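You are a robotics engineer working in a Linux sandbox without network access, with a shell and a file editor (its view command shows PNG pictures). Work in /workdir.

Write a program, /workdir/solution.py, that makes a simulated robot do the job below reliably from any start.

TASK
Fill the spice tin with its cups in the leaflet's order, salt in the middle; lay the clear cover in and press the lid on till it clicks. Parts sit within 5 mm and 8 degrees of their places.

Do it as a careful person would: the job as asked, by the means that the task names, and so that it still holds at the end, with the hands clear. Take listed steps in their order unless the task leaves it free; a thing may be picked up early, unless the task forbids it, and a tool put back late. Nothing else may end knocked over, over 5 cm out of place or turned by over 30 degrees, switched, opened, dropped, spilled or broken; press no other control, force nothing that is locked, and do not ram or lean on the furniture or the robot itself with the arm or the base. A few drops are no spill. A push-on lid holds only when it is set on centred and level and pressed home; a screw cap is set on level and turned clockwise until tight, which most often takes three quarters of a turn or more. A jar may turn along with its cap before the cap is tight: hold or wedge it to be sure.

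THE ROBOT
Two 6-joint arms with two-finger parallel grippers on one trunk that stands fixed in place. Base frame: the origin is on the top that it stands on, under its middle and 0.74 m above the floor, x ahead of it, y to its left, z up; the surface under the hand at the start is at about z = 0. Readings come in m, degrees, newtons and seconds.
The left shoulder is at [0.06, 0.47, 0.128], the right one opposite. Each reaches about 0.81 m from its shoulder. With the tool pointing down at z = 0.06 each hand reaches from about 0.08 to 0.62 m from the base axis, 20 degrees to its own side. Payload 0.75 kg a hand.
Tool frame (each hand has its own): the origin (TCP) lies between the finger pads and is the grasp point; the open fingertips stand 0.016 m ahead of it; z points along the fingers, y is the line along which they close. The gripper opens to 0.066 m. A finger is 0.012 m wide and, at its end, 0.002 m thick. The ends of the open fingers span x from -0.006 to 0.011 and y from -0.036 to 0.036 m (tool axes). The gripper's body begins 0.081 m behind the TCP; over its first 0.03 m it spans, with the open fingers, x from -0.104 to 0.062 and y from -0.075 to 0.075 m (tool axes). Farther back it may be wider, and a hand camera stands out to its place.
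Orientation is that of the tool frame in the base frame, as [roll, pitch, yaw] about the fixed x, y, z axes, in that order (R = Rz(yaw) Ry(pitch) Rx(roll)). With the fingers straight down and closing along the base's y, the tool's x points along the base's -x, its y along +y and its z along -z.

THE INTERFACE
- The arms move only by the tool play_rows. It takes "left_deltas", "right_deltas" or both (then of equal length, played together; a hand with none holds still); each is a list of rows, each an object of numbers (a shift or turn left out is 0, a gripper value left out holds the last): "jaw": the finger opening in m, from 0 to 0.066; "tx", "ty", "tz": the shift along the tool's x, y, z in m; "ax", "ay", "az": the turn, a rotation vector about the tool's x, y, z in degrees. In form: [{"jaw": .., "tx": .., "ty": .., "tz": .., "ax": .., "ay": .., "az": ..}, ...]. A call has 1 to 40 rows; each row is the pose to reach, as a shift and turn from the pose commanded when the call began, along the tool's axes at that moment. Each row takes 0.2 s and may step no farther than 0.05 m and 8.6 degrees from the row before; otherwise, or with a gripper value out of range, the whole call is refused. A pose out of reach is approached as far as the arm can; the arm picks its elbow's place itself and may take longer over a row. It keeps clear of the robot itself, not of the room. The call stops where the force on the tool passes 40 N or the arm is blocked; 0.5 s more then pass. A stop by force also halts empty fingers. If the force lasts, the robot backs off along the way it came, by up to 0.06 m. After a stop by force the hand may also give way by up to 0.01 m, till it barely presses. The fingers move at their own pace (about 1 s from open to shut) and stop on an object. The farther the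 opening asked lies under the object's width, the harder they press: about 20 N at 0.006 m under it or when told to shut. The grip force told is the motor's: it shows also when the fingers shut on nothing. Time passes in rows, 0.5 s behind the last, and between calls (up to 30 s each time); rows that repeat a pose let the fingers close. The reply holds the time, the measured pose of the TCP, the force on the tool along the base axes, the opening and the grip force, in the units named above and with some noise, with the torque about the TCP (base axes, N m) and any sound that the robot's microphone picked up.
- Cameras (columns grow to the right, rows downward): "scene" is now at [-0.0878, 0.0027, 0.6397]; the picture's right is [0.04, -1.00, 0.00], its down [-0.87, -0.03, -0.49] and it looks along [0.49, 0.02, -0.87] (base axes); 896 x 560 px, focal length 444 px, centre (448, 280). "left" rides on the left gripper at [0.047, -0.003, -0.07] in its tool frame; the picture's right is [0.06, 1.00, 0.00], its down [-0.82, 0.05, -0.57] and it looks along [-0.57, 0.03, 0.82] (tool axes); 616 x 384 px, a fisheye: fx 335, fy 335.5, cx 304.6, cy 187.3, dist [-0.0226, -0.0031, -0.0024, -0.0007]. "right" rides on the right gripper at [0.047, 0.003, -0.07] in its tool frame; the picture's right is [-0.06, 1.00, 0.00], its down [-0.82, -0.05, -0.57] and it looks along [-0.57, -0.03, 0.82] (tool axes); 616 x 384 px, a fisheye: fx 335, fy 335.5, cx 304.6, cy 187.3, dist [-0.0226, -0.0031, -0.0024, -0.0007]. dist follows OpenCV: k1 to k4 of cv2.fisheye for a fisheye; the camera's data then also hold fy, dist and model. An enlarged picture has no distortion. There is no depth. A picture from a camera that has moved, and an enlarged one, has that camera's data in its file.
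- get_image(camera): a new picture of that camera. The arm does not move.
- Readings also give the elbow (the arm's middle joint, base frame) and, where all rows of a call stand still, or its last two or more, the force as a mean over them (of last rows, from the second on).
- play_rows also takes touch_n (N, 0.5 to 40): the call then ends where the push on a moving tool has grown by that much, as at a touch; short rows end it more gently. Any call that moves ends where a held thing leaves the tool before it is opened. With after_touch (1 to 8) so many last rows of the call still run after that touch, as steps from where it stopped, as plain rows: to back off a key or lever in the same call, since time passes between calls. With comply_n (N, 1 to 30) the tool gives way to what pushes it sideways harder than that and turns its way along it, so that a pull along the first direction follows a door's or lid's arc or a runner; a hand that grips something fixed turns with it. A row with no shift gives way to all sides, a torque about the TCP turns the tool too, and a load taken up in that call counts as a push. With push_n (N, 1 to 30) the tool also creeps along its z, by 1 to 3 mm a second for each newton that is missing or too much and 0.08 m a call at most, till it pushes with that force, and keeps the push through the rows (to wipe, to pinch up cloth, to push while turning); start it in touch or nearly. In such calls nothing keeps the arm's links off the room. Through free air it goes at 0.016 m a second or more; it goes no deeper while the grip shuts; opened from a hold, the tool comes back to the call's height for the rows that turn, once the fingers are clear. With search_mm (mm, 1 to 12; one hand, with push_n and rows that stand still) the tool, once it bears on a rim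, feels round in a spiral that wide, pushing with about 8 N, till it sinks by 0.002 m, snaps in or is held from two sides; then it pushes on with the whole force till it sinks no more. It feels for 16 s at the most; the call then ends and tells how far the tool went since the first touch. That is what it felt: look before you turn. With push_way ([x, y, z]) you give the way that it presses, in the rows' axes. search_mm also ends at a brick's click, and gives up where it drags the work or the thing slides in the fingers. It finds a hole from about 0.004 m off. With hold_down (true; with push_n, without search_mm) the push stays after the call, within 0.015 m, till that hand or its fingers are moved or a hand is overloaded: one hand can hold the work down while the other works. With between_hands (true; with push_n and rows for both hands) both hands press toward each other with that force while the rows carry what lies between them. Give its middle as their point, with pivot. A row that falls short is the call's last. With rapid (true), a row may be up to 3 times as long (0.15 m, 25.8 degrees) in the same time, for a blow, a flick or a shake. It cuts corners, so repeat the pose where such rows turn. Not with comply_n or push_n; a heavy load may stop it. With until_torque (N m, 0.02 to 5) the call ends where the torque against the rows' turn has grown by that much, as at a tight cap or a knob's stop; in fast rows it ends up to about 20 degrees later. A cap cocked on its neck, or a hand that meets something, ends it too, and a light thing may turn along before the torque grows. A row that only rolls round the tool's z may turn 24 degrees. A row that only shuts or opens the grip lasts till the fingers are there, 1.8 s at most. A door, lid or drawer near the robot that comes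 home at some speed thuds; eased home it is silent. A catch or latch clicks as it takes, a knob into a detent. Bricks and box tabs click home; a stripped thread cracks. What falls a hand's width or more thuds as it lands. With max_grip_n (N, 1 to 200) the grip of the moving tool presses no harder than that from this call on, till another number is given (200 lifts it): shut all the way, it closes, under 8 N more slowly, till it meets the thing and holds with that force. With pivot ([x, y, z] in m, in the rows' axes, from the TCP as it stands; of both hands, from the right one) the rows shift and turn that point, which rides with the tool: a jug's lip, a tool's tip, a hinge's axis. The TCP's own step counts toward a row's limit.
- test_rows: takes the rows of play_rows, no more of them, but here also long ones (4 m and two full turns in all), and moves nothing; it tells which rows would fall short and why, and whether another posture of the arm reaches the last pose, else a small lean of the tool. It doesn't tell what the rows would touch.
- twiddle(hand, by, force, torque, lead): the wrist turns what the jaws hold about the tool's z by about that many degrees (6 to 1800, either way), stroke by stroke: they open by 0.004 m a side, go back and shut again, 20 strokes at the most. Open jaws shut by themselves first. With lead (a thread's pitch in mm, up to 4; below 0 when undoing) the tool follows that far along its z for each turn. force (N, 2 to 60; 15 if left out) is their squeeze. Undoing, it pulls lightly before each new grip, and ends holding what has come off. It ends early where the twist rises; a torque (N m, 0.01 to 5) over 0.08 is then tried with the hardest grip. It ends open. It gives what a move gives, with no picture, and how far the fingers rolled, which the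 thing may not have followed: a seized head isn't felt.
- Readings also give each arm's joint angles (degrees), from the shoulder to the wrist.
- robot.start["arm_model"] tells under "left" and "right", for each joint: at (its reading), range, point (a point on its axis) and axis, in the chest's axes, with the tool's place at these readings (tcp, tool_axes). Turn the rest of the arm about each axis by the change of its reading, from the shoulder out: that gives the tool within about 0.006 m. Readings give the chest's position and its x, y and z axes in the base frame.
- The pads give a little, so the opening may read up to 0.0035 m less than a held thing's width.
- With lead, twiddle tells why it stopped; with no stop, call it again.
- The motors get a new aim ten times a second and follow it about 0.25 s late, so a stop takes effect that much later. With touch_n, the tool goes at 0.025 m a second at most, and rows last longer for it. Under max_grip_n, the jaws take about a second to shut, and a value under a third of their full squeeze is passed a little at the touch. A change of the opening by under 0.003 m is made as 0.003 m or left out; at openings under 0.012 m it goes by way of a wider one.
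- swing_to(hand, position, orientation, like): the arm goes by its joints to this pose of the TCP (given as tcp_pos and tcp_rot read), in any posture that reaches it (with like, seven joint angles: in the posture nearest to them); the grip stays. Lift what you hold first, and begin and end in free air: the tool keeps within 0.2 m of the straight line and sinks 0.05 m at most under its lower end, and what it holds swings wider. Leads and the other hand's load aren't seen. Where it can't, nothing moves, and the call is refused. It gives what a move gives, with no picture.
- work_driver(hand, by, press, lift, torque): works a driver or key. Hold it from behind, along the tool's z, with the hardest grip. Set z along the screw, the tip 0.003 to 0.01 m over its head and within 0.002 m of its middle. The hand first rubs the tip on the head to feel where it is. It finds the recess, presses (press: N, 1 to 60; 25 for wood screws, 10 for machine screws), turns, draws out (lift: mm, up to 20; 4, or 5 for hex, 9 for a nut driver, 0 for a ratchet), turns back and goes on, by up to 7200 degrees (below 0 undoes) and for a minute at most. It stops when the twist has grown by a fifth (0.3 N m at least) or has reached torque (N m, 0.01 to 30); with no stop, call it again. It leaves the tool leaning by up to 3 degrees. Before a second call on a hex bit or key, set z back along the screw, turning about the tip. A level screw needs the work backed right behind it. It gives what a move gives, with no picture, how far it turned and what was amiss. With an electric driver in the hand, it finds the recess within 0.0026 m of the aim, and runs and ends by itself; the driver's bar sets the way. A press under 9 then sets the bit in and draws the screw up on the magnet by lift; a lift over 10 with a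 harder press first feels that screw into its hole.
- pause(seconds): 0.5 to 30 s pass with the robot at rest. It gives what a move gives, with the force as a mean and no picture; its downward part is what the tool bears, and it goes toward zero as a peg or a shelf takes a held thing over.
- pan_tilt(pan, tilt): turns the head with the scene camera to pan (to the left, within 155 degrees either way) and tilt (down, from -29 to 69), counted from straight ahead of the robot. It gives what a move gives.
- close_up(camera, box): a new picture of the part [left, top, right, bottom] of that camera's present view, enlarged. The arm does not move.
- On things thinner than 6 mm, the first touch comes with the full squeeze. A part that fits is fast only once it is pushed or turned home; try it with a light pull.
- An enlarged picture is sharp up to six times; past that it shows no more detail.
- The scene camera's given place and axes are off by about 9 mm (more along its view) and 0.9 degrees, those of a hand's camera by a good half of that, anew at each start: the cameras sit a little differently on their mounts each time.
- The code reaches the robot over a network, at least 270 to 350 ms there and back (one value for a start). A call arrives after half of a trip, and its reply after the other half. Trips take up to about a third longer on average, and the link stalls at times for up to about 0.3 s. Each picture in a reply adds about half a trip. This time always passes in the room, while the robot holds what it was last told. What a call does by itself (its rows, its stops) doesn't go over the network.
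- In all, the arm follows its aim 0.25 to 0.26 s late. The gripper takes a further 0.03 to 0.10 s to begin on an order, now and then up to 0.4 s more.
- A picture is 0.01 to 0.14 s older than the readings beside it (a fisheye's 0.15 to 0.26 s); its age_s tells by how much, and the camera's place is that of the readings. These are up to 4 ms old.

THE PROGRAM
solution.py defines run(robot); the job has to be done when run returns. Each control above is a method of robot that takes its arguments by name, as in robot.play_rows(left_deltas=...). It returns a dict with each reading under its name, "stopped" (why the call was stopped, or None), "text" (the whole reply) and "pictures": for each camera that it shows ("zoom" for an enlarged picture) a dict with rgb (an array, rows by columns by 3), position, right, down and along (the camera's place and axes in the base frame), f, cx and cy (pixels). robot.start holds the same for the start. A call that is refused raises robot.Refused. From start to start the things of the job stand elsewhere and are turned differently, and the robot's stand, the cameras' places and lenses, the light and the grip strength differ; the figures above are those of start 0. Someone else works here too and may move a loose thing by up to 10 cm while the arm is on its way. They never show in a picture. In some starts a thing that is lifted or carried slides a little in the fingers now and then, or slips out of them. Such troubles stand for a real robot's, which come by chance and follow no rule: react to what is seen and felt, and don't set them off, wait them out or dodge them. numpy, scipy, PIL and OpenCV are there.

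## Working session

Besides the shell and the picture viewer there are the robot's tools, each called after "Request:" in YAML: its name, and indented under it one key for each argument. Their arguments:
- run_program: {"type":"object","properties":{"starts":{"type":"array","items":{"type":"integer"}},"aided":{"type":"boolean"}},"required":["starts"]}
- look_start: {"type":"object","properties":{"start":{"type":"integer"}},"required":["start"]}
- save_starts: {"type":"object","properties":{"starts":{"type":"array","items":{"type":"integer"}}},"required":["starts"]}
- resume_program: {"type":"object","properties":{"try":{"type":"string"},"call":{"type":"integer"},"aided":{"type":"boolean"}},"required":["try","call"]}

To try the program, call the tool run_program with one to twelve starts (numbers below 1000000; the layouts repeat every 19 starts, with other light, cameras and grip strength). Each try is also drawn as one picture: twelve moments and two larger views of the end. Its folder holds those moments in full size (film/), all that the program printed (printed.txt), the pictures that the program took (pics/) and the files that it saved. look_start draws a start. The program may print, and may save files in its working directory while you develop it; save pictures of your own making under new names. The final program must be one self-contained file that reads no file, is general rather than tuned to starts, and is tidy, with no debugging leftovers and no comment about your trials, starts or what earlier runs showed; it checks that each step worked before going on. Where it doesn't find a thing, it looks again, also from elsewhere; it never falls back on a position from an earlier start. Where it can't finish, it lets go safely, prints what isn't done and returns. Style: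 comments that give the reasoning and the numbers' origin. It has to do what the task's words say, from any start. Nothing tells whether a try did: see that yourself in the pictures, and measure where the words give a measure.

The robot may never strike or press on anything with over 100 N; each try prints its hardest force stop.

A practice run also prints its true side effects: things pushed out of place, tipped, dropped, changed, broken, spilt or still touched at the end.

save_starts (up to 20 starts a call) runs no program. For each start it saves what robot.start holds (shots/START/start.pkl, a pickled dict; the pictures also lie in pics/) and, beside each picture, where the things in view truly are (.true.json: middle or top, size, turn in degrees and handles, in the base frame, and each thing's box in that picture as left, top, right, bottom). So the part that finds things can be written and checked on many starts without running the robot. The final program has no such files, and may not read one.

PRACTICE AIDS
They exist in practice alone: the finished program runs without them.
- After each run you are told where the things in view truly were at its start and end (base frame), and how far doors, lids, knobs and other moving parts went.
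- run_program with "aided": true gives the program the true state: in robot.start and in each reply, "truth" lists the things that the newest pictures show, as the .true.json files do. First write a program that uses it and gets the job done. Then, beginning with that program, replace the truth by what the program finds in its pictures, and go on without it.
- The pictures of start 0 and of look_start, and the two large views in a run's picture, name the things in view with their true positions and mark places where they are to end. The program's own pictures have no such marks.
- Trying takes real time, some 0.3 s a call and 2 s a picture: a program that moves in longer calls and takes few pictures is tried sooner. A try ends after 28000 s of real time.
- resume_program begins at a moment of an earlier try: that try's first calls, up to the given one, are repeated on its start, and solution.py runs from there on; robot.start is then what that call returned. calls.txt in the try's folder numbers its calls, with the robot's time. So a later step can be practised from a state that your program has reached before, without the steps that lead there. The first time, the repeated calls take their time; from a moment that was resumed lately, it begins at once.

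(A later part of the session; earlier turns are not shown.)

```bash
cd /workdir && ls && wc -l src/* && cat b.sh && cat lg.sh
```

```text
an1.py
an2.py
an3.py
an4.py
an5.py
an6.py
an7.py
an8.py
an9.py
b.sh
cases.pkl
colours.pkl
dev.py
devtail.py
devtail_fric.py
ed.py
kin.py
lg.sh
lib0.py
mont.py
old
pics
runs
shots
solution.py
src
start0
t1.py
t10.py
t11.py
t12.py
t13.py
t14.py
t15.py
t16.py
t17.py
t18.py
t19.py
t2.py
t20.py
t21.py
t22.py
t23.py
t24.py
t25.py
t26.py
t27.py
t28.py
t29.py
t3.py
t30.py
t31.py
t32.py
t33.py
t34.py
t35.py
t36.py
t37.py
t38.py
t39.py
t4.py
t40.py
t5.py
t6.py
t7.py
t8.py
t9.py
tail_base.py
tail_drop.py
tail_head.py
tail_job.py
tail_lay.py
tail_probe.py
tail_survey.py
tf.py
vis0.py
vis1.py
  231 src/p1_base.py
  263 src/p2_vision.py
  409 src/p3_arm.py
  116 src/p4_plan.py
  328 src/p5_scene.py
  407 src/p6_job.py
 1754 total
#!/bin/bash
cat src/p*.py devtail.py ${1:-tail_job.py} > solution.py; python -m pyflakes solution.py 2>/dev/null | grep -v redefinition | head; python -c "import ast;ast.parse(open('solution.py').read())"
#!/bin/bash
# lg.sh RUN [grep -v pattern]: compact log
cat runs/$1*/log.txt | grep -v "fit_part<<genexpr>\|fit_in_tin<\|find_tin\|find_board\|find_mount\|<check_tin" | grep -v "${2:-zzzz}" | sed 's/ sd \[.*//; s/  */ /g' | cut -c1-220
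```

```bash
cd /workdir && cat src/p1*.py src/p2*.py
```

```text
"""Fill the spice tin with its cups, lay the clear cover in and press the lid on.

All parts are round and of known size, so one picture of a rim gives a part's
whole pose.  The scene camera finds the parts and checks each step.  A hand's
camera measures a part before it is gripped, how it sits in the fingers, and
the tin before the part goes in.

Lengths are in m, angles in degrees.  Poses are 4 x 4 matrices in the "world":
the base frame as the scene camera sees it, levelled on the tin's rim.
"""
import copy
from collections import Counter
from dataclasses import dataclass, replace
from itertools import islice, product

import cv2
import numpy as np
from scipy.ndimage import gaussian_filter1d, maximum_filter
from scipy.optimize import least_squares, linear_sum_assignment
from scipy.spatial.transform import Rotation


class Trouble(Exception):
    """A step did not work; after a new look it may be tried again."""


# ---------------------------------------------------------------- geometry

X, Y, Z = np.eye(3)


def norm(v):
    return np.linalg.norm(v, axis=-1)


def unit(v):
    return v / norm(v)[..., None]


def turn(vector):
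    return Rotation.from_rotvec(vector, degrees=True).as_matrix()


def turn_of(matrix):
    return Rotation.from_matrix(matrix[:3, :3]).as_rotvec(degrees=True)


def spin(angles, axis):
    """The turn about an axis by one angle, or by each of several."""
    return turn(np.multiply.outer(angles, axis))


def toward(angle):
    """The level unit vector at this angle from the x axis."""
    a = np.radians(angle)
    return np.stack([np.cos(a), np.sin(a), 0 * a], -1)


def heading_of(v):
    return np.degrees(np.arctan2(v[..., 1], v[..., 0]))


def between(u, v):
    return np.degrees(np.arctan2(norm(np.cross(u, v)), u @ v))


def align(u, v):
    """The least turn that takes the unit vector u to v."""
    return turn(unit(np.cross(u, v) + 1e-12 * Y) * between(u, v))


def pose(position=(0, 0, 0), axes=np.eye(3)):
    T = np.tile(np.eye(4), axes.shape[:-2] + (1, 1))
    T[..., :3, :3], T[..., :3, 3] = axes, position
    return T


def about(pivot, axes):
    """The motion that turns about a point."""
    return pose(pivot - axes @ pivot, axes)


def apply(T, points):
    """Points moved by a pose, or by each of a stack of poses."""
    shift = T[:, None, :3, 3] if T.ndim == 3 else T[:3, 3]
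    return points @ T[..., :3, :3].swapaxes(-1, -2) + shift


inverse = np.linalg.inv


def down(heading, lean=0):
    """Tool axes with the fingers down.  The hand camera looks along the
    heading; a positive lean points the fingers that way, the wrist behind."""
    return spin(heading, Z) @ spin(180 - lean, Y)


# ---------------------------------------------------------------- the parts

@dataclass(frozen=True)
class Shape:
    height: float
    radius: float
    grip_width: float
    least: float        # the least quality of a fit that shows it; the clear cover is faint
    rings: tuple        # circles seen from above: depth under the top, inner and outer radius
    wall: tuple = ()    # radius and depth of a cylinder that shows under the top


# Sizes of this tin set, measured in close-ups.  Cover and lid are held by their knobs.
TIN = Shape(0.062, 0.0915, 0, 0.45, ((0, 0.0889, 0.0915),))
CUP = Shape(0.038, 0.0285, 0.057, 0.32, ((0, 0.027, 0.0285),), (0.0278, 0.0365))
COVER = Shape(0.018, 0.0874, 0.016, 0.25, ((0, 0.008, 0.008), (0.015, 0.0874, 0.0874)), (0.008, 0.015))
LID = Shape(0.034, 0.092, 0.028, 0.33, ((0, 0.014, 0.014), (0.024, 0.0748, 0.0748), (0.024, 0.092, 0.092)))
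LID_SKIRT = 0.007       # how far the shut lid reaches into the tin
TIN_BORE = TIN.rings[0][1]
TIN_FLOOR = 0.004
RING = (TIN_BORE + CUP.radius) / 2      # halfway between the middle cup and the wall
BOARD_HALF = np.array([0.155, 0.34])
BOARD_TOP = 0.012
LEAFLET_HALF = 0.22     # it stands behind the board's middle


@dataclass(frozen=True)
class Part:
    shape: Shape
    top: np.ndarray     # middle of its rim, or of its knob's top
    axis: np.ndarray

    @property
    def foot(self):
        return self.top - self.shape.height * self.axis

    @property
    def middle(self):
        return (self.top + self.foot) / 2

    @property
    def tilt(self):
        return between(self.axis, Z)

    @property
    def lowest(self):
        return min(self.top[2], self.foot[2]) - self.shape.radius * norm(self.axis[:2])

    def flipped(self):
        return Part(self.shape, self.foot, -self.axis)

    def moved(self, T):
        return Part(self.shape, apply(T, self.top), T[:3, :3] @ self.axis)

    def circle(self, radius, depth=0, count=48):
        spokes = toward(np.arange(count) * 360 / count) @ align(Z, self.axis).T
        return self.top - depth * self.axis + radius * spokes

    def opaque(self):
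        """Points round each convex piece that hides what is behind it.  Of the tin only
        the rim is given; the lid is a steel ring round a window."""
        depth, _, outer = self.shape.rings[-1]
        pieces = []
        if self.shape is not TIN:
            pieces += [np.vstack([self.circle(self.shape.grip_width / 2, d) for d in (0, self.shape.height)])]
        if self.shape in (TIN, LID):
            inner, lower = (TIN_BORE - 0.001, 0.002) if self.shape is TIN else (LID.rings[1][1], LID.height)
            band = np.stack([self.circle(radius, d) for radius in (inner, outer) for d in (depth, lower)], 1)
            pieces += [np.vstack([band[k - 1], band[k]]) for k in range(len(band))]
        return pieces

    def gap(self, points, within=False):
        """How far the points are from the part; negative inside it.  The tin counts as solid or,
        from `within`, as a hole in something solid: so nothing can straddle its thin wall."""
        up = (points - self.top) @ self.axis
        out = norm(points - self.top - up[..., None] * self.axis)
        gaps = []
        for depth, inner, outer in self.shape.rings:
            side = inner - out if within else out - outer
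            above = np.maximum(up + depth, -up - self.shape.height)
            gaps.append(np.where((side > 0) & (above > 0), np.hypot(side, above), np.maximum(side, above)))
        return np.min(gaps, 0)

    def ring(self, depth, inner, outer, count):
        points = self.circle((inner + outer) / 2, depth, count)
        spokes = unit(points - points.mean(0))
        return Outline(points, np.cross(self.axis, spokes), spokes * (outer - inner) / 2)

    def outline(self, count=96):
        return Outline.join([self.ring(*ring, count if ring[2] > 0.02 else count // 3) for ring in self.shape.rings])

    def outline_from(self, eye):
        """A rim looks the same for two tilts; the wall's foot and sides tell them apart."""
        if not self.shape.wall:
            return self.outline()
        radius, depth = self.shape.wall
        foot = self.ring(depth, radius, radius, 96 if radius > 0.02 else 48)
        facing = ((foot.points - foot.points.mean(0)) * (eye - foot.points)).sum(1) > 0
        sides = [Outline.edge(point, point + 0.85 * depth * self.axis, 12)
                 for point in foot.points[facing != np.roll(facing, 1)]]
        over = (eye - self.top) @ self.axis
        if over > 0:
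            return Outline.join([self.outline(), foot.only(facing), *sides])
        # A fallen cup shows neither end, or the flat inside the bevel of its foot.
        flat = radius - (self.shape.height - depth)
        end = foot.only(facing) if over > -depth else self.ring(self.shape.height, flat, flat, 96)
        return Outline.join([self.outline().only(facing), end, *sides])


@dataclass(frozen=True)
class Outline:
    """Points on lines that show in a picture.  A line is a band, such as a rim's
    top, that reaches by `half` to either side; for a plain edge that is zero."""
    points: np.ndarray
    along: np.ndarray
    half: np.ndarray

    @staticmethod
    def join(lines):
        return Outline(*(np.vstack([getattr(line, name) for line in lines])
                         for name in ("points", "along", "half")))

    @staticmethod
    def edge(a, b, count):
        points = np.linspace(a, b, count + 2)[1:-1]
        return Outline(points, np.tile(unit(points[1] - points[0]), (count, 1)), 0 * points)

    def only(self, keep):
        return Outline(self.points[keep], self.along[keep], self.half[keep])

    def moved(self, T):
        return Outline(apply(T, self.points), self.along @ T[:3, :3].T, self.half @ T[:3, :3].T)


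# ---------------------------------------------------------------- pictures

class View:
    """A picture and the pose of its camera."""

    def __init__(self, picture, place):
        self.place = place
        self.focal = np.array([picture["f"], picture.get("fy", picture["f"])])
        self.centre = np.array([picture["cx"], picture["cy"]]) - 0.5   # OpenCV counts from pixel middles
        self.fisheye = picture["dist"] if picture.get("model") == "fisheye" else None
        self.image = cv2.GaussianBlur(picture["rgb"].astype(np.float32), (0, 0), 0.7)

    @staticmethod
    def given_place(picture):
        axes = np.array([picture["right"], picture["down"], picture["along"]]).T
        return pose(picture["position"], Rotation.from_matrix(axes).as_matrix())

    @property
    def eye(self):
        return self.place[:3, 3]

    def project(self, points):
        p = (points - self.eye) @ self.place[:3, :3]
        if self.fisheye is None:
            return p[..., :2] / p[..., 2:] * self.focal + self.centre
        off = norm(p[..., :2]) + 1e-12
        angle = np.minimum(np.arctan2(off, p[..., 2]), 1.4)   # the polynomial folds back farther out
        bent = angle * np.polyval([*self.fisheye[::-1], 1], angle ** 2)
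        return p[..., :2] * (bent / off)[..., None] * self.focal + self.centre

    def sample(self, pixels):
        """Colours at a 2-D array of pixels; NaN outside the picture and where it is masked."""
        u = pixels.astype(np.float32)
        return cv2.remap(self.image, u[..., 0], u[..., 1], cv2.INTER_LINEAR,
                         borderMode=cv2.BORDER_CONSTANT, borderValue=(np.nan,) * 3)

    def colours(self, points):
        return self.sample(self.project(points)[None])[0]

    def mask(self, *bodies):
        """Blank out what the convex bodies round these sets of points hide, and 3 pixels more."""
        hidden = np.zeros(self.image.shape[:2], np.uint8)
        for points in bodies:
            cv2.fillConvexPoly(hidden, cv2.convexHull(np.rint(self.project(points)).astype(np.int32)), 1)
        self.image[cv2.dilate(hidden, np.ones((7, 7))) > 0] = np.nan


def grain(colours):
    """Camera noise grows with the root of the brightness; this is 1 at a middle grey."""
    return np.sqrt(colours.mean(-1, keepdims=True) + 20) / 10


def contrast(colour_steps):
    return np.nan_to_num(norm(colour_steps)) / np.sqrt(3)


PIXEL_STEP = 0.5
FULL_SUPPORT = 1.6      # what a point gets from a sharp edge at each side of its band


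def edges_across(view, pixels, normals, reach):
    """Edges that cross short lines through the pixels squarely: for each the
    line's index, the place along it, and a weight from 0 to 1."""
    places = np.arange(-reach, reach + 1e-6, PIXEL_STEP)
    lines = pixels[:, None] + places[None, :, None] * normals[:, None]
    sideways = 1.2 * normals[:, None, ::-1] * [1, -1]
    left, middle, right = (view.sample(lines + k * sideways) for k in (-1, 0, 1))
    mean = (left + middle + right) / 3
    slope = np.gradient(mean, PIXEL_STEP, axis=1) / grain(mean)
    across, along = contrast(slope), contrast((right - left) / 2.4 / grain(mean))
    before, here, after = across[:, :-2], across[:, 1:-1], across[:, 2:]
    # 1.2 grey levels a pixel is just over the noise.
    i, j = np.nonzero((here > before) & (here >= after) & (before > 0) & (after > 0)
                      & (here > 1.2) & (along[:, 1:-1] < 0.5 * here + 0.5))
    a, b, c = before[i, j], here[i, j], after[i, j]
    peak = places[j + 1] + PIXEL_STEP * 0.5 * (a - c) / (a - 2 * b + c)
    return i, peak, b / (b + 3)


def likely_steps(slopes, index, offset, weight, x, span):
    """Steps in a fit's unknowns x that take many points on to edges, as (score, step,
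    support).  A step moves the points by slopes @ step; edge k lies offset[k] pixels
    from point index[k].  Steps are drawn through random picks of edges, and refined."""
    count, free = slopes.shape
    rows = slopes[index]
    tolerance = max(0.6, span / 14)
    steps = np.zeros((1, free))
    if span > 3:
        bins = int(2 * span / PIXEL_STEP) + 3

        def bin_of(value):
            return np.clip(np.rint((value + span) / PIXEL_STEP).astype(int) + 1, 0, bins - 1)

        votes = np.zeros((count, bins))
        np.add.at(votes, (index, bin_of(offset)), weight)
        blur = tolerance / PIXEL_STEP
        votes = np.minimum(2.5 * blur * gaussian_filter1d(votes, blur, axis=1, mode="constant"), FULL_SUPPORT)
        chance = votes[index, bin_of(offset)] ** 2 * weight
        picks = np.random.default_rng(0).choice(len(index), (1000, free), p=chance / chance.sum())
        A = rows[picks].transpose(0, 2, 1) / tolerance
        drawn = np.linalg.solve(A @ A.transpose(0, 2, 1) + np.eye(free),
                                A @ offset[picks][..., None] / tolerance - x[:, None])[..., 0]
        scores = votes[np.arange(count), bin_of(drawn @ slopes.T)].sum(1) - ((x + drawn) ** 2).sum(1) / 2
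        steps = np.vstack([steps, drawn[np.argsort(-scores)[:24:2]]])
    for width in tolerance * np.array([2, 1.5, 1, 1, 1, 1]):
        agree = weight * np.exp(-((offset - steps @ rows.T) / width) ** 2 / 2)
        weighted = rows.T * agree[:, None] / width ** 2
        steps = np.linalg.solve(weighted @ rows + np.eye(free), (weighted @ offset - x)[..., None])[..., 0]
    supports = [np.minimum(np.bincount(index, row, count), FULL_SUPPORT) for row in agree]
    return [(support.sum() - ((x + step) ** 2).sum() / 2, step, support) for step, support in zip(steps, supports)]


def fit(view, outline, pivot, doubt, reach, axes=np.eye(3), rivals=4):
    """The rigid motion that takes the outline on to the picture's edges, and its
    quality: the points' mean support by edges, from 0 to 1.

    doubt: how far it may be off (one sigma), as three shifts along the axes and
    three turns about them.  reach: how far to look, in pixels.  Each round looks
    nearer.  A near miss, such as the spice's edge taken for the rim, scores well
    from afar; so several rivals, and the guess itself, stay in the running.
    """
    basis = (np.kron(np.eye(2), axes) * doubt)[:, np.array(doubt) > 0]
    guess = np.zeros(basis.shape[1])

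    def motion(x):
        step = basis @ x
        return pose(step[:3]) @ about(pivot, turn(step[3:]))

    def pixels(x, offset=0):
        return view.project(apply(motion(x), outline.points + offset))

    def normals_at(x):
        return unit(pixels(x, 1e-5 * outline.along) - pixels(x) + 1e-12)[:, ::-1] * [1, -1]

    def improve(x, span):
        middle, normals = pixels(x), normals_at(x)
        half = ((pixels(x, outline.half) - middle) * normals).sum(1)
        slopes = np.stack([((pixels(x + 1e-3 * e) - middle) * normals).sum(1) * 1e3 for e in np.eye(len(x))], 1)
        i, place, weight = edges_across(view, middle, normals, np.ceil(span + abs(half).max() + 2))
        # An edge may be either side of a band.  Steel mirrors its surroundings, so the band may be
        # light or dark; but its outer side, against the room, shows more surely than its inner.
        index, offset, weight = np.r_[i, i], np.r_[place - half[i], place + half[i]], np.r_[weight, 0.7 * weight]
        near = abs(offset) <= span
        if near.sum() < 10:
            return [(-np.inf, x, 0 * half, middle)]
        return [(score, x + step, support, middle + normals * (slopes @ step)[:, None]) for score, step, support
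                in likely_steps(slopes, index[near], offset[near], weight[near], x, span)]

    best = []
    for span in [reach / 2.5 ** k for k in range(4) if reach / 2.5 ** k > 3] + [3, 2]:
        starts = [entry[1] for entry in best] + ([guess] if span > 2 else [])
        best = []
        for entry in sorted((entry for x in starts for entry in improve(x, span)), key=lambda entry: -entry[0]):
            if len(best) < rivals and all(norm(entry[3] - other[3]).mean() > max(0.5, span / 20) for other in best):
                best.append(entry)
    _, x, support, _ = best[0]
    seen = ~np.isnan(view.sample(pixels(x)[None])[0, :, 0])
    # An outline counts for less if it is mostly out of sight, or if its edges run one way only, as wood grain does.
    mean = support[seen].sum() / max(seen.sum(), 0.25 * len(seen))
    shares = (normals_at(x)[seen] @ toward(np.arange(0, 180, 22.5))[:, :2].T) ** 2
    weakest = (support[seen] @ shares / (shares.sum(0) + 1e-9)).min()
    return motion(x), np.sqrt(mean * min(weakest, mean)) / FULL_SUPPORT


def past(tin, eye, points):
    """Which points the tin's wall does not hide."""
    share = np.maximum((tin.top[2] - points[:, 2]) / (eye[2] - points[:, 2]), 0)
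    rays = points + np.linspace(0, 1, 8)[:, None, None] * share[:, None] * (eye - points)
    radii = norm((rays - tin.top)[..., :2])
    return (radii.max(0) < TIN_BORE - 0.001) | (radii.min(0) > TIN.radius) | (share == 0)


def fit_part(view, part, shift, tilt, reach, tin=None):
    """The part where the picture shows it, and the fit's quality.  shift (one number or
    three) and tilt are the doubt; reach is in m at the part.  A tin may hide some of it."""
    outline = part.outline_from(view.eye)
    shown = past(tin, view.eye, outline.points) if tin else np.ones(len(outline.points), bool)
    if shown.mean() < 0.2:
        return part, 0
    axes = np.eye(3) if part.tilt < 45 else align(Z, part.axis)
    motion, quality = fit(view, outline.only(shown), part.top, [*np.broadcast_to(shift, 3), tilt, tilt, 0],
                          reach * view.focal[0] / norm(part.top - view.eye), axes)
    return part.moved(motion), quality * min(shown.mean() / 0.5, 1)


class TopView:
    """A picture laid out on a level plane, to search it for outlines."""
    CELL = 0.0015
    WAYS = 8

    def __init__(self, view, low, high, z):
        self.eye, self.z, self.low = view.eye, z, np.array(low[:2])
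        xs, ys = (np.arange(a, b, self.CELL) for a, b in zip(low[:2], high[:2]))
        self.grid = np.stack(np.broadcast_arrays(xs[:, None], ys[None], z), -1)
        image = view.sample(view.project(self.grid))
        dx, dy = np.gradient(image, axis=(0, 1)) / grain(image)
        # How sharp an edge runs each way, less the mean nearby: so wood grain
        # and chequered cloth, which have edges all over, count for little.
        self.edges = []
        for c, s, _ in toward(np.arange(self.WAYS) * 180 / self.WAYS):
            sharp = np.maximum(contrast(c * dy - s * dx) - 1.5 * contrast(c * dx + s * dy) - 0.5, 0)
            edge = cv2.dilate((sharp / (sharp + 3)).astype(np.float32), np.ones((2, 2)), anchor=(0, 0))
            edge = cv2.blur(edge, (2, 2))
            self.edges.append(edge - cv2.blur(edge, (17, 17)))

    def match(self, outline):
        """For each cell, how well the outline matches with its origin there.  Its
        lengthwise and crosswise lines must both match; a long edge alone is no match."""
        totals, counts = np.zeros((2, *self.grid.shape[:2])), np.zeros(2)
        eye = (self.eye[:2] - self.low) / self.CELL
        sight = self.grid.mean((0, 1)) - self.eye
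        for point, along in zip(outline.points, outline.along):
            way = int(np.rint(heading_of(along - along[2] / sight[2] * sight) / 180 * self.WAYS)) % self.WAYS
            scale = (self.eye[2] - self.z) / (self.eye[2] - self.z - point[2])   # parallax
            row, column = eye + (point[:2] / self.CELL - eye) * scale
            crosswise = int(1 <= 4 * way / self.WAYS < 3)
            counts[crosswise] += 1
            totals[crosswise] += cv2.warpAffine(self.edges[way], np.array([[scale, 0, column], [0, scale, row]]),
                                                self.grid.shape[1::-1],
                                                flags=cv2.INTER_NEAREST | cv2.WARP_INVERSE_MAP)
        means = totals / np.maximum(counts, 1)[:, None, None]
        return 0.75 * means.min(0) + 0.25 * means.max(0)

    def peaks(self, outlines, count):
        """The best matches of any of the outlines, as (score, place, which outline)."""
        scores = np.array([self.match(outline) for outline in outlines])
        best = scores.max(0)
        cells = np.argwhere((best == maximum_filter(best, 15)) & (best > 0))
        cells = sorted(map(tuple, cells), key=lambda cell: -best[cell])[:count]
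        return [(best[cell], self.grid[cell], scores[:, cell[0], cell[1]].argmax()) for cell in cells]


def search(view, shape, low, high, count, heights, axes=(Z,), doubt=(0.006, 4)):
    """Parts of this shape between two corners, with their top near one of the heights and
    their axis near one of the axes: the best `count` as (quality, part), the best first."""
    top_view = TopView(view, np.array(low[:2]) - shape.radius, np.array(high[:2]) + shape.radius, heights[0])
    guesses = [Part(shape, (z - heights[0]) * Z, axis) for z, axis in product(heights, axes)]
    found = []
    for _, place, which in top_view.peaks([guess.outline(36) for guess in guesses], count):
        part, quality = fit_part(view, guesses[which].moved(pose(place)), *doubt, doubt[0])
        found.append((quality, part))
    return sorted(found, key=lambda entry: -entry[0])


def leaning(tilts, ways):
    return [spin(tilt, toward(way)) @ Z for tilt in tilts for way in np.arange(ways) * 360 / ways]


def search_fallen(view, shape, point, reach):
    """Rough matches for a part that lies any way up within reach of a point, the best first."""
    centre = np.r_[point[:2], 0.05]
    top_view = TopView(view, centre - reach - shape.radius, centre + reach + shape.radius, centre[2])
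    axes = leaning([10, 20, 30], 12)
    if shape is CUP:    # most lie flat, and then look the same both ways round
        axes = leaning([22], 8) + leaning([45, 68], 16) + leaning([90], 48)[:24] + [-Z]
    found = []
    for rise, axis in product((-0.02, 0.005, 0.03), [Z] + axes):
        guess = Part(shape, rise * Z + shape.height / 2 * axis, axis)
        outline = guess.outline_from(view.eye - centre).only(slice(None, None, 3))
        found += [(score, guess.moved(pose(place))) for score, place, _ in top_view.peaks([outline], 3)]
    return [part for _, part in sorted(found, key=lambda entry: -entry[0])]
```

```bash
cd /workdir && cat src/p3*.py src/p4*.py
```

```text
# ---------------------------------------------------------------- the arms

WIDE_OPEN = 0.066
FINGER_END = 0.016      # along the tool's z
# The middle of the 10 mm of finger pad that hold a part, in tool axes.
PAD = np.array([0.0035, 0, 0.011])


def finger(opening, side, heights):
    """Corners of one finger's cross-sections at these heights over its end, in tool
    axes.  It is a wedge, 11 x 2 mm at its end; the slopes are from its silhouette."""
    inner = opening / 2 + 0.001
    return np.array([[x, side * y, FINGER_END - h] for h in heights
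                     for x in (-0.002 - 0.3 * h, 0.0087 + 0.225 * h)
                     for y in (inner, inner + 0.002 + 0.33 * h)])


def finger_points(opening):
    heights = np.r_[0:0.016:0.002, 0.016:0.066:0.005]
    return np.vstack([finger(opening, side, heights) for side in (1, -1)])


# Points on the gripper's rail, its camera, the bracket opposite and the wrist, in tool axes.
BODY = np.array([*product((-0.025, 0.025), np.linspace(-0.075, 0.075, 7), (-0.081, -0.11, -0.14)),
                 *product([0.062], (-0.022, 0.022), np.linspace(-0.062, -0.17, 5)),
                 *product([-0.105], (-0.022, 0.022), np.linspace(-0.09, -0.195, 5)),
                 *product((-0.03, 0.03), (-0.03, 0.03), (-0.17, -0.2, -0.23))])
CLEAR = BOARD_TOP + TIN.height + 0.016      # all sweeps of the hand keep over this height


def width_of(held):
    """How wide a part is between the fingers, given in tool axes."""
    return held.shape.height if abs(held.axis[1]) > 0.7 else held.shape.grip_width


def fingertip_outline(opening):
    """The three edges of each fingertip that the hand's camera sees against the room."""
    edges = []
    for side in (1, -1):
        y = side * (opening / 2 + 0.001)
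        back, front = np.array([-0.002, y, FINGER_END]), np.array([0.0087, y, FINGER_END])
        rib = front + side * 0.0015 * Y
        edges += [Outline.edge(back, front, 12),
                  Outline.edge(back, back + 0.014 * np.array([-0.17, 0, -1]), 12),
                  Outline.edge(rib, rib + 0.014 * np.array([0.225, side * 0.33, -1]), 12)]
    return Outline.join(edges)


class Linkage:
    """Kinematics of one arm: waist, shoulder, elbow and a three-axis wrist.
    The angles are the waist's heading, the upper arm's rise, the elbow's bend,
    and the wrist's roll, pitch and roll."""

    def __init__(self, model, chest):
        shoulder, elbow, wrist = np.array(model["point"])[[1, 3, 5]]
        self.shoulder = shoulder + chest
        self.upper, self.fore, self.hand = norm(np.diff([shoulder, elbow, wrist, model["tcp"]], axis=0))

    @staticmethod
    def _links(waist, rise, bend):
        upper = spin(waist, Z) @ spin(-rise, Y)
        return upper, upper @ spin(bend, Y)

    def pose_at(self, angles):
        upper, fore = self._links(*angles[:3])
        hand = fore @ Rotation.from_euler("XYX", angles[3:], degrees=True).as_matrix()
        return pose(self.shoulder + (self.upper * upper + self.fore * fore + self.hand * hand) @ X,
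                    hand @ spin(90, Y))

    def wrist(self, T):
        """The wrist's centre, counted from the shoulder."""
        return T[..., :3, 3] - self.hand * T[..., :3, 2] - self.shoulder

    def angles_at(self, T):
        w = self.wrist(T)
        cosine = (norm(w) ** 2 - self.upper ** 2 - self.fore ** 2) / (2 * self.upper * self.fore)
        bend = np.arccos(np.clip(cosine, -1, 1))
        rise = (np.arctan2(w[..., 2], norm(w[..., :2]))
                + np.arctan2(self.fore * np.sin(bend), self.upper + self.fore * np.cos(bend)))
        arm = [heading_of(w), np.degrees(rise), np.degrees(bend)]
        hand = self._links(*arm)[1].swapaxes(-1, -2) @ T[..., :3, :3] @ spin(-90, Y)
        return np.concatenate([np.stack(arm, -1), Rotation.from_matrix(hand).as_euler("XYX", degrees=True)], -1)

    def to_polar(self, T):
        """The wrist's heading and radius, the tool's height, and its yaw from that
        heading, its lean and its side tilt.  Straight lines in these keep a cup
        level and the wrist in reach, and never roll it through its stop."""
        w = self.wrist(T)
        axes = spin(-heading_of(w), Z) @ T[:3, :3] @ spin(180, Y)
        return np.r_[heading_of(w), norm(w[:2]), T[2, 3], Rotation.from_matrix(axes).as_euler("ZYX", degrees=True)]

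    def from_polar(self, c):
        axes = spin(c[0], Z) @ Rotation.from_euler("ZYX", c[3:], degrees=True).as_matrix() @ spin(180, Y)
        hand = self.hand * axes[:, 2]
        height = c[2] - hand[2] - self.shoulder[2]
        radius = min(c[1], np.sqrt((self.upper + self.fore - 0.003) ** 2 - height ** 2))
        return pose(self.shoulder + radius * toward(c[0]) + height * Z + hand, axes)


class Arm:
    """One arm with its camera, steered by true poses in the world."""
    # A joint is taken to reverse only for more than its stick-slip jumps.
    DEADBAND = np.array([0.06, 0.3, 0.15, 0.1, 0.1, 0.2])
    # Feedback is bounded, so that a blocked hand presses with a few newtons only.
    TRIM_LIMIT = np.array([0.6, 1.2, 1.2, 1, 1, 1])

    def __init__(self, robot, side):
        self.robot, self.side = robot, side
        self.link = Linkage(robot.start["arm_model"][side], robot.start["chest position"])
        self.inward = -np.sign(self.link.shoulder[1])
        self.offsets, self.shift = np.zeros(6), np.zeros(3)     # true less read; see calibrate
        self.calibrated = self.clicked = False
        self.way, self.trim = np.zeros(6), np.zeros(6)
        self.held = None                                        # the part in the fingers, in tool axes
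        self.shunned = []                                       # poses at which something went wrong
        self.given_mount = inverse(self._take(robot.start)) @ View.given_place(robot.start["pictures"][side])
        self.mount = self.given_mount
        self.aim = self._likely_aim()

    def _take(self, reply):
        axes = Rotation.from_euler("xyz", reply[self.side + "_tcp_rot"], degrees=True).as_matrix()
        reading = pose(reply[self.side + "_tcp_pos"], axes)
        self.angles = self.link.angles_at(reading)
        self.opening = reply[self.side + "_opening"]
        self.push = reply[self.side + "_ft_force"][2]       # friction shows in it with up to 5 N
        return reading

    def _likely_aim(self):
        return self.link.pose_at(self.angles + self._lag(self.angles))

    def pose_at(self, angles):
        return pose(self.shift) @ self.link.pose_at(angles + self.offsets)

    def angles_at(self, T):
        return self.link.angles_at(pose(-self.shift) @ T) - self.offsets

    @property
    def pose(self):
        return self.pose_at(self.angles)

    def strain(self, poses):
        """For each pose, how near it is to the arm's limits: 0 for easy, inf for out of reach."""
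        waist, rise, bend, _, pitch, roll = self.angles_at(poses).T
        roll = abs(roll) + 6 / np.maximum(toward(pitch)[:, 1], 0.2)     # a straight wrist rolls far for a slight turn
        hand = apply(poses, np.vstack([BODY, PAD])) - self.shift - self.link.shoulder
        from_base = np.where(hand[..., 2] < 0.07, norm(hand[..., :2]), 1).min(1)
        # Value, where it begins to count, and limit.  The limits lie a little inside the joints'
        # ranges; the waist swings inward by 76 degrees, and the arm's own base is 0.11 m in radius.
        limits = [(-bend, -50, -18), (waist * self.inward, 66, 74.5), (-waist * self.inward, 20, 60),
                  (-rise, -20, -12), (bend, 130, 155), (pitch, 110, 122), (-pitch, -30, -15),
                  (roll, 66, 171), (-from_base, -0.16, -0.115)]
        shares = np.array([np.maximum(value - easy, 0) / (limit - easy) for value, easy, limit in limits])
        costs = np.where(shares.max(0) > 1, np.inf, (shares ** 2).sum(0))
        for T in self.shunned:
            alike = (poses[:, :3, :3] * T[:3, :3]).sum((1, 2)) > 1 + 2 * np.cos(np.radians(25))
            costs += 2 * (alike & (norm(poses[:, :3, 3] - T[:3, 3]) < 0.1))
        return costs

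    # ---- moving

    def _lag(self, angles):
        """How far the soft joints stay behind their aims: by the arm's weight, and
        by friction against the way they last turned.  Both grow with the radius."""
        radius = self.link.upper * toward(angles[1])[0] + self.link.fore * toward(angles[1] - angles[2])[0]
        sag = np.array([0, 2.7 * radius - 0.15, -0.5, 0, 0, 0])
        friction = np.array([0.18, 1.55 * radius, 0.42, 0.15, 0.25, 0.12])
        return sag + self.way * friction

    def play(self, aims, jaw=None, **options):
        """Command these poses in turn, in rows within the interface's limits."""
        steps = [self.aim]
        for aim in aims:
            start = steps[-1]
            change = inverse(start) @ aim
            shift, angle = change[:3, 3], turn_of(change)
            count = int(max(norm(shift) / 0.045, norm(angle) / 8.2)) + 1
            steps += [start @ pose(shift * k / count, turn(angle * k / count)) for k in range(1, count + 1)]
        for first in range(1, len(steps), 40):
            chunk = steps[first:first + 40]
            rows = []
            for aim in chunk:
                change = inverse(self.aim) @ aim
                rows.append(dict(zip(("tx", "ty", "tz", "ax", "ay", "az"),
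                                     map(float, np.r_[change[:3, 3], turn_of(change)]))))
                if jaw is not None:
                    rows[-1]["jaw"] = float(jaw)
            reply = self.robot.play_rows(**{self.side + "_deltas": rows}, **options)
            self._take(reply)
            self.clicked |= any(word in reply["text"].partition("heard:")[2] for word in ("snap", "click"))
            self.aim = chunk[-1]
            if reply["stopped"] or "out of reach" in reply["text"]:     # the later rows were not played
                self.aim = self._likely_aim()
                break
        return reply

    def follow(self, poses):
        """Pass through true poses, aiming ahead of each joint by its lag."""
        aims, turned_at = [], self.angles
        last_way = self.way
        # A joint without weight on it keeps its place best with its aim in the middle of its play.
        self.way = self.way * [0, 1, 1, 0, 0, 0]
        for T in poses:
            angles = self.angles_at(T)
            turned = abs(angles - turned_at) > self.DEADBAND
            self.way = np.where(turned, np.sign(angles - turned_at), self.way)
            turned_at = np.where(turned, angles, turned_at)
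            aims.append(self.link.pose_at(angles + self._lag(angles) + self.trim * (self.way == last_way)))
        self.trim = self.trim * (self.way == last_way)
        reply = self.play(aims)
        if reply["stopped"]:
            raise Trouble(f"the {self.side} arm was {reply['stopped']}")

    def step(self, T, pace=0.008):
        """A short straight move, by `pace` a row; what it misses by trims the next."""
        start = self.pose
        change = inverse(start) @ T
        count = int(max(norm(change[:3, 3]) / pace, norm(turn_of(change)) / 5)) + 1
        self.follow([start @ pose(change[:3, 3] * s, turn(turn_of(change) * s))
                     for s in np.arange(1, count + 1) / count])
        self.trim = np.clip(self.trim + 0.6 * (self.angles_at(T) - self.angles), -self.TRIM_LIMIT, self.TRIM_LIMIT)

    def ease(self, T, back=Z, aside=0.0012, stride=0.03):
        """Come down to a pose along the line from `back`, in steps that shrink, since the
        joints' friction lets each miss by some 3 mm in height.  Ends within `aside` of
        the line if it can.  Returns the height left, which is large if the way was blocked."""
        point = PAD if self.held is None else self.held.foot

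        def miss():
            off = apply(self.pose, point) - apply(T, point)
            return off[2] / back[2], norm(off - off[2] / back[2] * back)

        stalls = there = 0
        for _ in range(20):
            height, off_line = miss()
            there += height < 0.002
            if abs(height) < 0.002 and off_line < aside or there > 4:
                break
            left = max(min(0.3 * height, height - 0.005), height - stride, 0)
            self.step(pose(left * back) @ T)
            stalls = stalls + 1 if height > 0.002 and height - miss()[0] < 0.001 else 0
            if stalls > 2 or self.push > 10 and miss()[0] > left + 0.002:
                self.trim = np.zeros(6)     # blocked: stop pressing
                self.follow([self.pose])
                break
        return miss()[0]

    def press(self, force):
        """Press down till something clicks, or with this force.  The arm is a spring
        of about 1 N/mm, so its command is lowered bit by bit, and then taken back."""
        touching = self.aim
        for depth in np.arange(0.004, 0.08, 0.004):
            if self.clicked or self.push > force or self.play([pose(-depth * Z) @ touching])["stopped"]:
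                break
        self.play([touching])

    def sweep(self, start, end, upright=0):
        """Poses along a sweep round the shoulder that starts and ends gently, and does its rising
        early and its sinking late.  With `upright`, the hand straightens up on the way."""
        a, b = (self.link.to_polar(pose(-self.shift) @ T) for T in (start, end))
        length = np.hypot(np.radians(b[0] - a[0]) * max(a[1], b[1]), norm((b - a)[1:3]))
        count = int(max(length / 0.022, abs(b[0] + b[3] - a[0] - a[3]) / 5, norm((b - a)[4:]) / 4)) + 3
        poses = []
        for s in (1 - np.cos(np.pi * np.arange(1, count + 1) / count)) / 2:
            c = a + s * (b - a)
            c[2] = a[2] + (b[2] - a[2]) * (s ** 3 if b[2] < a[2] else 1 - (1 - s) ** 3)
            c[4:] *= 1 - upright * np.sin(np.pi * s)
            poses.append(pose(self.shift) @ self.link.from_polar(c))
        return poses

    def route(self, start, end):
        """Straight up till the whole hand is over the tin, across, and straight down."""
        hand = np.vstack([BODY, finger_points(self.opening)])
        up, down_to = ([pose(rise * Z) @ T for rise in np.linspace(0, lift, int(np.ceil(lift / 0.012)) + 1)]
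                       for T in (start, end) for lift in [max(CLEAR - apply(T, hand)[:, 2].min(), 0)])
        across = self.sweep(up[-1], down_to[-1])
        pitches = self.angles_at(np.array(across))[:, 4]
        if pitches.max() > 122 or pitches.min() < 12:       # the wrist cannot keep that lean all the way
            across = self.sweep(up[-1], down_to[-1], 1)
        return up[1:] + across + down_to[-2::-1]

    def travel(self, T):
        self.trim = np.zeros(6)
        self.follow(self.route(self.pose, T))
        miss = norm((self.pose - T)[:3, 3])
        if miss > 0.03:
            raise Trouble(f"the {self.side} arm stayed {miss * 1000:.0f} mm short of its goal")

    def rest_pose(self):
        """Straight ahead of its shoulder, the arm hides nothing from the scene camera."""
        return pose(self.link.shoulder * [1, 1, 0] + [0.25, 0, 0.21], down(0))

    def swing_to_rest(self):
        """A swing takes an absolute pose, so after it the command is known exactly."""
        rest = self.rest_pose()
        try:
            self._take(self.robot.swing_to(
                hand=self.side, position=rest[:3, 3].tolist(), like=[0, -20, 0, 115, 0, 85, 0],
                orientation=Rotation.from_matrix(rest[:3, :3]).as_euler("xyz", degrees=True).tolist()))
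            self.aim = rest
        except self.robot.Refused:
            self.travel(rest)

    def set_jaw(self, opening):
        self.play([self.aim], jaw=opening)

    def holds(self):
        """Whether the fingers still stand as wide as the part; the pads give by up to 3.5 mm."""
        if self.held is not None and self.opening < width_of(self.held) - 0.006:
            self.held = None
        return self.held is not None

    # ---- seeing

    def snap(self):
        picture = self.robot.get_image(camera=self.side)["pictures"][self.side]
        self.angles = self.link.angles_at(View.given_place(picture) @ inverse(self.given_mount))
        return picture

    def viewpoints(self, point, distance, wishes):
        """Easy poses that show a point from this far, each as near as it can be to a wished heading and lean."""
        ahead = heading_of(point - self.link.shoulder)
        headings, leans = np.array(list(product(ahead + np.arange(-120, 121, 10), range(-30, 21, 5)))).T
        axes = down(headings, leans)
        sight = self.mount[:3, 3] + distance * (spin(8, Y) @ self.mount[:3, 2])     # a little over the fingertips
        poses = pose(point - axes @ sight, axes)
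        good = (self.strain(poses) < 1.5) & (poses[:, 2, 3] > BOARD_TOP + TIN.height + 0.06)
        misses = [np.hypot(((headings - heading + 180) % 360 - 180) / 2, leans - lean) for heading, lean in wishes]
        return [poses[good][k] for k in dict.fromkeys(miss[good].argmin() for miss in misses if good.any())]

    def finger_pieces(self, T):
        """The fingers in short pieces, since the fisheye bends their edges."""
        return [apply(T, finger(self.opening, side, (height, height + 0.012)))
                for side in (1, -1) for height in np.arange(0, 0.07, 0.012)]

    def view(self, picture, angles, masked=True):
        """A picture taken at these joint readings, with the fingers masked out."""
        T = self.pose_at(angles)
        view = View(picture, T @ self.mount)
        if masked:
            view.mask(*self.finger_pieces(T))
        return view

    def look(self, masked=True):
        return self.view(self.snap(), self.angles, masked)


# ---------------------------------------------------------------- calibration

def find_mount(arm, pictures):
    """Where the camera sits on the hand, from the fingertips.  They are black and
    keep their place, so the brightest of several pictures shows them cleanly."""
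    view = View({**pictures[0], "rgb": np.max([picture["rgb"] for picture in pictures], 0)}, arm.given_mount)
    motion, quality = fit(view, fingertip_outline(arm.opening), view.eye,
                          [0.005, 0.005, 0.008, 0.5, 0.5, 0.5], 50, view.place[:3, :3], rivals=10)
    if quality < 0.4:
        raise Trouble(f"the {arm.side} fingertips were not made out")
    return inverse(motion) @ arm.given_mount


def solve_offsets(arm, tin, sightings):
    """Joint offsets, the shoulder's shift and the camera's turn that best explain
    the sightings: (joint readings, the tin in the camera's axes).  Returns the
    median miss.  The doubts follow the errors that the robot's description gives."""
    doubt = np.r_[1, 0.7, 0.7, 3, 2, 2.5, 0.015, 0.015, 0.008, 0.5, 0.5, 0.5]
    mount = arm.mount

    def misses(x):
        values = x * doubt
        arm.offsets, arm.shift = values[:6], values[6:9]
        arm.mount = about(PAD, turn(values[9:])) @ mount
        seen = [part.moved(arm.pose_at(angles) @ arm.mount) for angles, part in sightings]
        return np.array([np.r_[part.top - tin.top, np.cross(part.axis, tin.axis)[:2]] for part in seen])

    noise = np.array([0.0007] * 3 + [np.radians(0.5)] * 2)

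    def residuals(x):
        scaled = (misses(x) / noise).ravel()
        return np.r_[scaled / (1 + scaled ** 2 / 9) ** 0.25, x]     # a stray sighting counts for less

    return np.median(norm(misses(least_squares(residuals, np.zeros(len(doubt))).x)[:, :3]))


def calibrate(arm, tin):
    """The readings are some millimetres and degrees off the truth.  Look at the tin
    from several sides, and solve for the errors."""
    arm.offsets, arm.shift, arm.mount = np.zeros(6), np.zeros(3), arm.given_mount
    shots, sightings = [], []
    ahead = heading_of(tin.top - arm.link.shoulder)
    wishes = np.array([(0, 5), (65, -12), (110, -20), (-20, -20), (-65, -10), (-110, -20)]) + [ahead, 0]
    for T in arm.viewpoints(tin.top, 0.25, wishes):
        arm.travel(T)
        shots.append((arm.snap(), arm.angles))
    if not shots:
        raise Trouble(f"the {arm.side} hand cannot get round the tin to look at it")
    arm.mount = find_mount(arm, [picture for picture, _ in shots])
    heights = tin.top[2] + np.array([0, -0.008, 0.008, -0.016, 0.016])
    for picture, angles in shots:
        view = arm.view(picture, angles)
        for quality, seen in search(view, TIN, tin.top - 0.06, tin.top + 0.06, 2, heights, doubt=(0.012, 4))[:1]:
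            if quality > 0.45:
                sightings.append((angles, seen.moved(inverse(view.place))))
    if len(sightings) < 4:
        raise Trouble(f"the {arm.side} hand saw the tin only {len(sightings)} times")
    miss = solve_offsets(arm, tin, sightings)
    if miss > 0.002:
        raise Trouble(f"the {arm.side} hand's views of the tin disagree by {miss * 1000:.1f} mm")
    arm.calibrated = True


# ---------------------------------------------------------------- planning

HOVER = 0.06            # the hand looks at a part from this far back
CARRY_FOOT = 0.102      # carried parts clear the tin's rim by 28 mm
HEADINGS = np.arange(-180, 180, 5.0)
FALLEN = 40             # a cup that leans by more lies on its side, or on its head


def hold(shape, lean, ahead, depth):
    """A part in tool axes, gripped across its axis.  The fingers lean against the axis,
    and the middle of their pads lies ahead of it and under the part's top by so much."""
    to_tool = down(0, lean).T
    return Part(shape, PAD + to_tool @ [-ahead, 0, depth], to_tool @ Z)


def holds_for(part):
    """The holds to choose from, each with what it costs.  A lean adds reach, keeps the fingers
    off the tin's wall, and lets a fallen cup be stood up.  An offset or shallow grip keeps them
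    off the next cups.  Where a lying cup leaves no room at its sides, it is taken by its ends."""
    if part.tilt > 180 - FALLEN:
        return [(held.flipped(), cost) for held, cost in holds_for(part.flipped())]
    holds = []
    for lean in [*range(-20, 36, 5), *range(-35, -136, -10), *range(45, 136, 10)]:
        if part.shape is not CUP:
            variants = {(0, 0.0055): 0}
        elif -20 <= lean <= 35:
            variants = {(0, 0.015): 0, (0, 0.01): 0.4, (0, 0.0065): 1, (0.003, 0.0055): 1.5, (-0.003, 0.0055): 1.5}
        else:
            variants = {(0.003 * np.sign(lean), depth): 1 for depth in (0.01, 0.019)}
        holds += [(hold(part.shape, lean, ahead, depth), cost + 0.5 * (lean < 0))    # the camera sees less then
                  for (ahead, depth), cost in variants.items()
                  if ahead * lean >= 0 and abs(abs(lean) - part.tilt) < 70]
    if part.shape is CUP and part.tilt > FALLEN:
        holds += [(Part(CUP, PAD + 0.018 * Z + CUP.height / 2 * axis, axis), 2) for axis in (Y, -Y)]
    return holds


def hand_for(part, held, heading):
    """The pose (or poses) of a hand that holds `held` just where `part` is."""
    upright = spin(180 * (held.axis[2] > 0.7), Y) @ down(0)     # align is ill-defined for opposite vectors
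    upright = align(upright @ held.axis, Z) @ upright
    axes = align(Z, part.axis) @ spin(heading, Z) @ upright
    return pose(part.top - axes @ held.top, axes)


class Stop:
    """One end of a move: the named part as it stands there, and what stands round it."""

    def __init__(self, scene, name, part, drops=(0,)):
        self.scene, self.name, self.part = scene, name, part
        self.drops = drops      # how far over its place it may be let go
        self.in_tin = part.shape is CUP and inside(scene.tin, part)
        # Where it is, at carrying height, on its way in or out.  It passes the tin's rim well inside it.
        level = part if part.tilt > FALLEN else replace(part, axis=Z)
        inward = 0.25 * self.in_tin * (scene.tin.middle - part.middle)
        self.above = level.moved(pose([*inward[:2], max(CARRY_FOOT - level.lowest, 0.02)]))

    def opening(self, held):
        """Between the cups in the tin there is room for 2 mm a side only; a fallen one is measured less well."""
        spare = 0.02 if not self.in_tin else 0.01 if FALLEN < self.part.tilt < 180 - FALLEN else 0.004
        return min(width_of(held) + spare, WIDE_OPEN)

    def gaps(self, points):
        """For each set of points, how near it comes to anything else."""
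        return self.scene.gaps(self.name, self.part, points).min(1)

    def costs(self, arm, held, drop):
        """For each heading, how awkward it is to stand here with this hold."""
        poses = pose(drop * Z) @ hand_for(self.part, held, HEADINGS)
        hovers = poses @ pose(-HOVER * Z)
        slant = np.degrees(np.arccos(np.clip(-poses[:, 2, 2], -1, 1)))
        costs = np.maximum(arm.strain(poses), arm.strain(hand_for(self.above, held, HEADINGS)))
        costs += drop / 0.006 + (slant / 42) ** 2
        costs[np.isinf(arm.strain(hovers)) | (slant > 60)] = np.inf
        possible = np.isfinite(costs)
        if possible.any():
            gaps = np.minimum(self.gaps(apply(poses[possible], finger_points(self.opening(held)))),
                              self.gaps(np.hstack([apply(T[possible], BODY) for T in (poses, hovers)])) - 0.008)
            ample, least = (0.004, -0.001) if self.in_tin else (0.012, 0.001)
            tight = np.maximum(ample - gaps, 0) / (ample - least)
            costs[possible] += np.where(tight > 1, np.inf, 6 * tight ** 2)
        return costs

    def best(self, arm, held):
        """The least cost of standing here with this hold, and its heading and drop."""
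        costs = np.array([self.costs(arm, held, drop) for drop in self.drops])
        drop, heading = np.unravel_index(costs.argmin(), costs.shape)
        return costs.min(), HEADINGS[heading], self.drops[drop]

    def takes(self, arms, holds=None):
        """The ways to take the part from here, the easiest first."""
        takes = []
        for arm, (held, extra) in product(arms, holds or holds_for(self.part)):
            cost, heading, _ = self.best(arm, held)
            if np.isfinite(cost):
                takes.append(Take(cost + extra, self, arm, held, heading))
        return sorted(takes, key=lambda take: take.cost)

    def easiest(self, takes):
        """The take after which the part is put down here most easily, with the cost of both; or None."""
        chosen, least = None, np.inf
        for take in takes:
            if take.cost < least and (cost := take.cost + self.best(take.arm, take.held)[0]) < least:
                chosen, least = replace(take, cost=cost), cost
        return chosen


@dataclass
class Take:
    cost: float
    source: Stop
    arm: Arm
    held: Part
    heading: float
```

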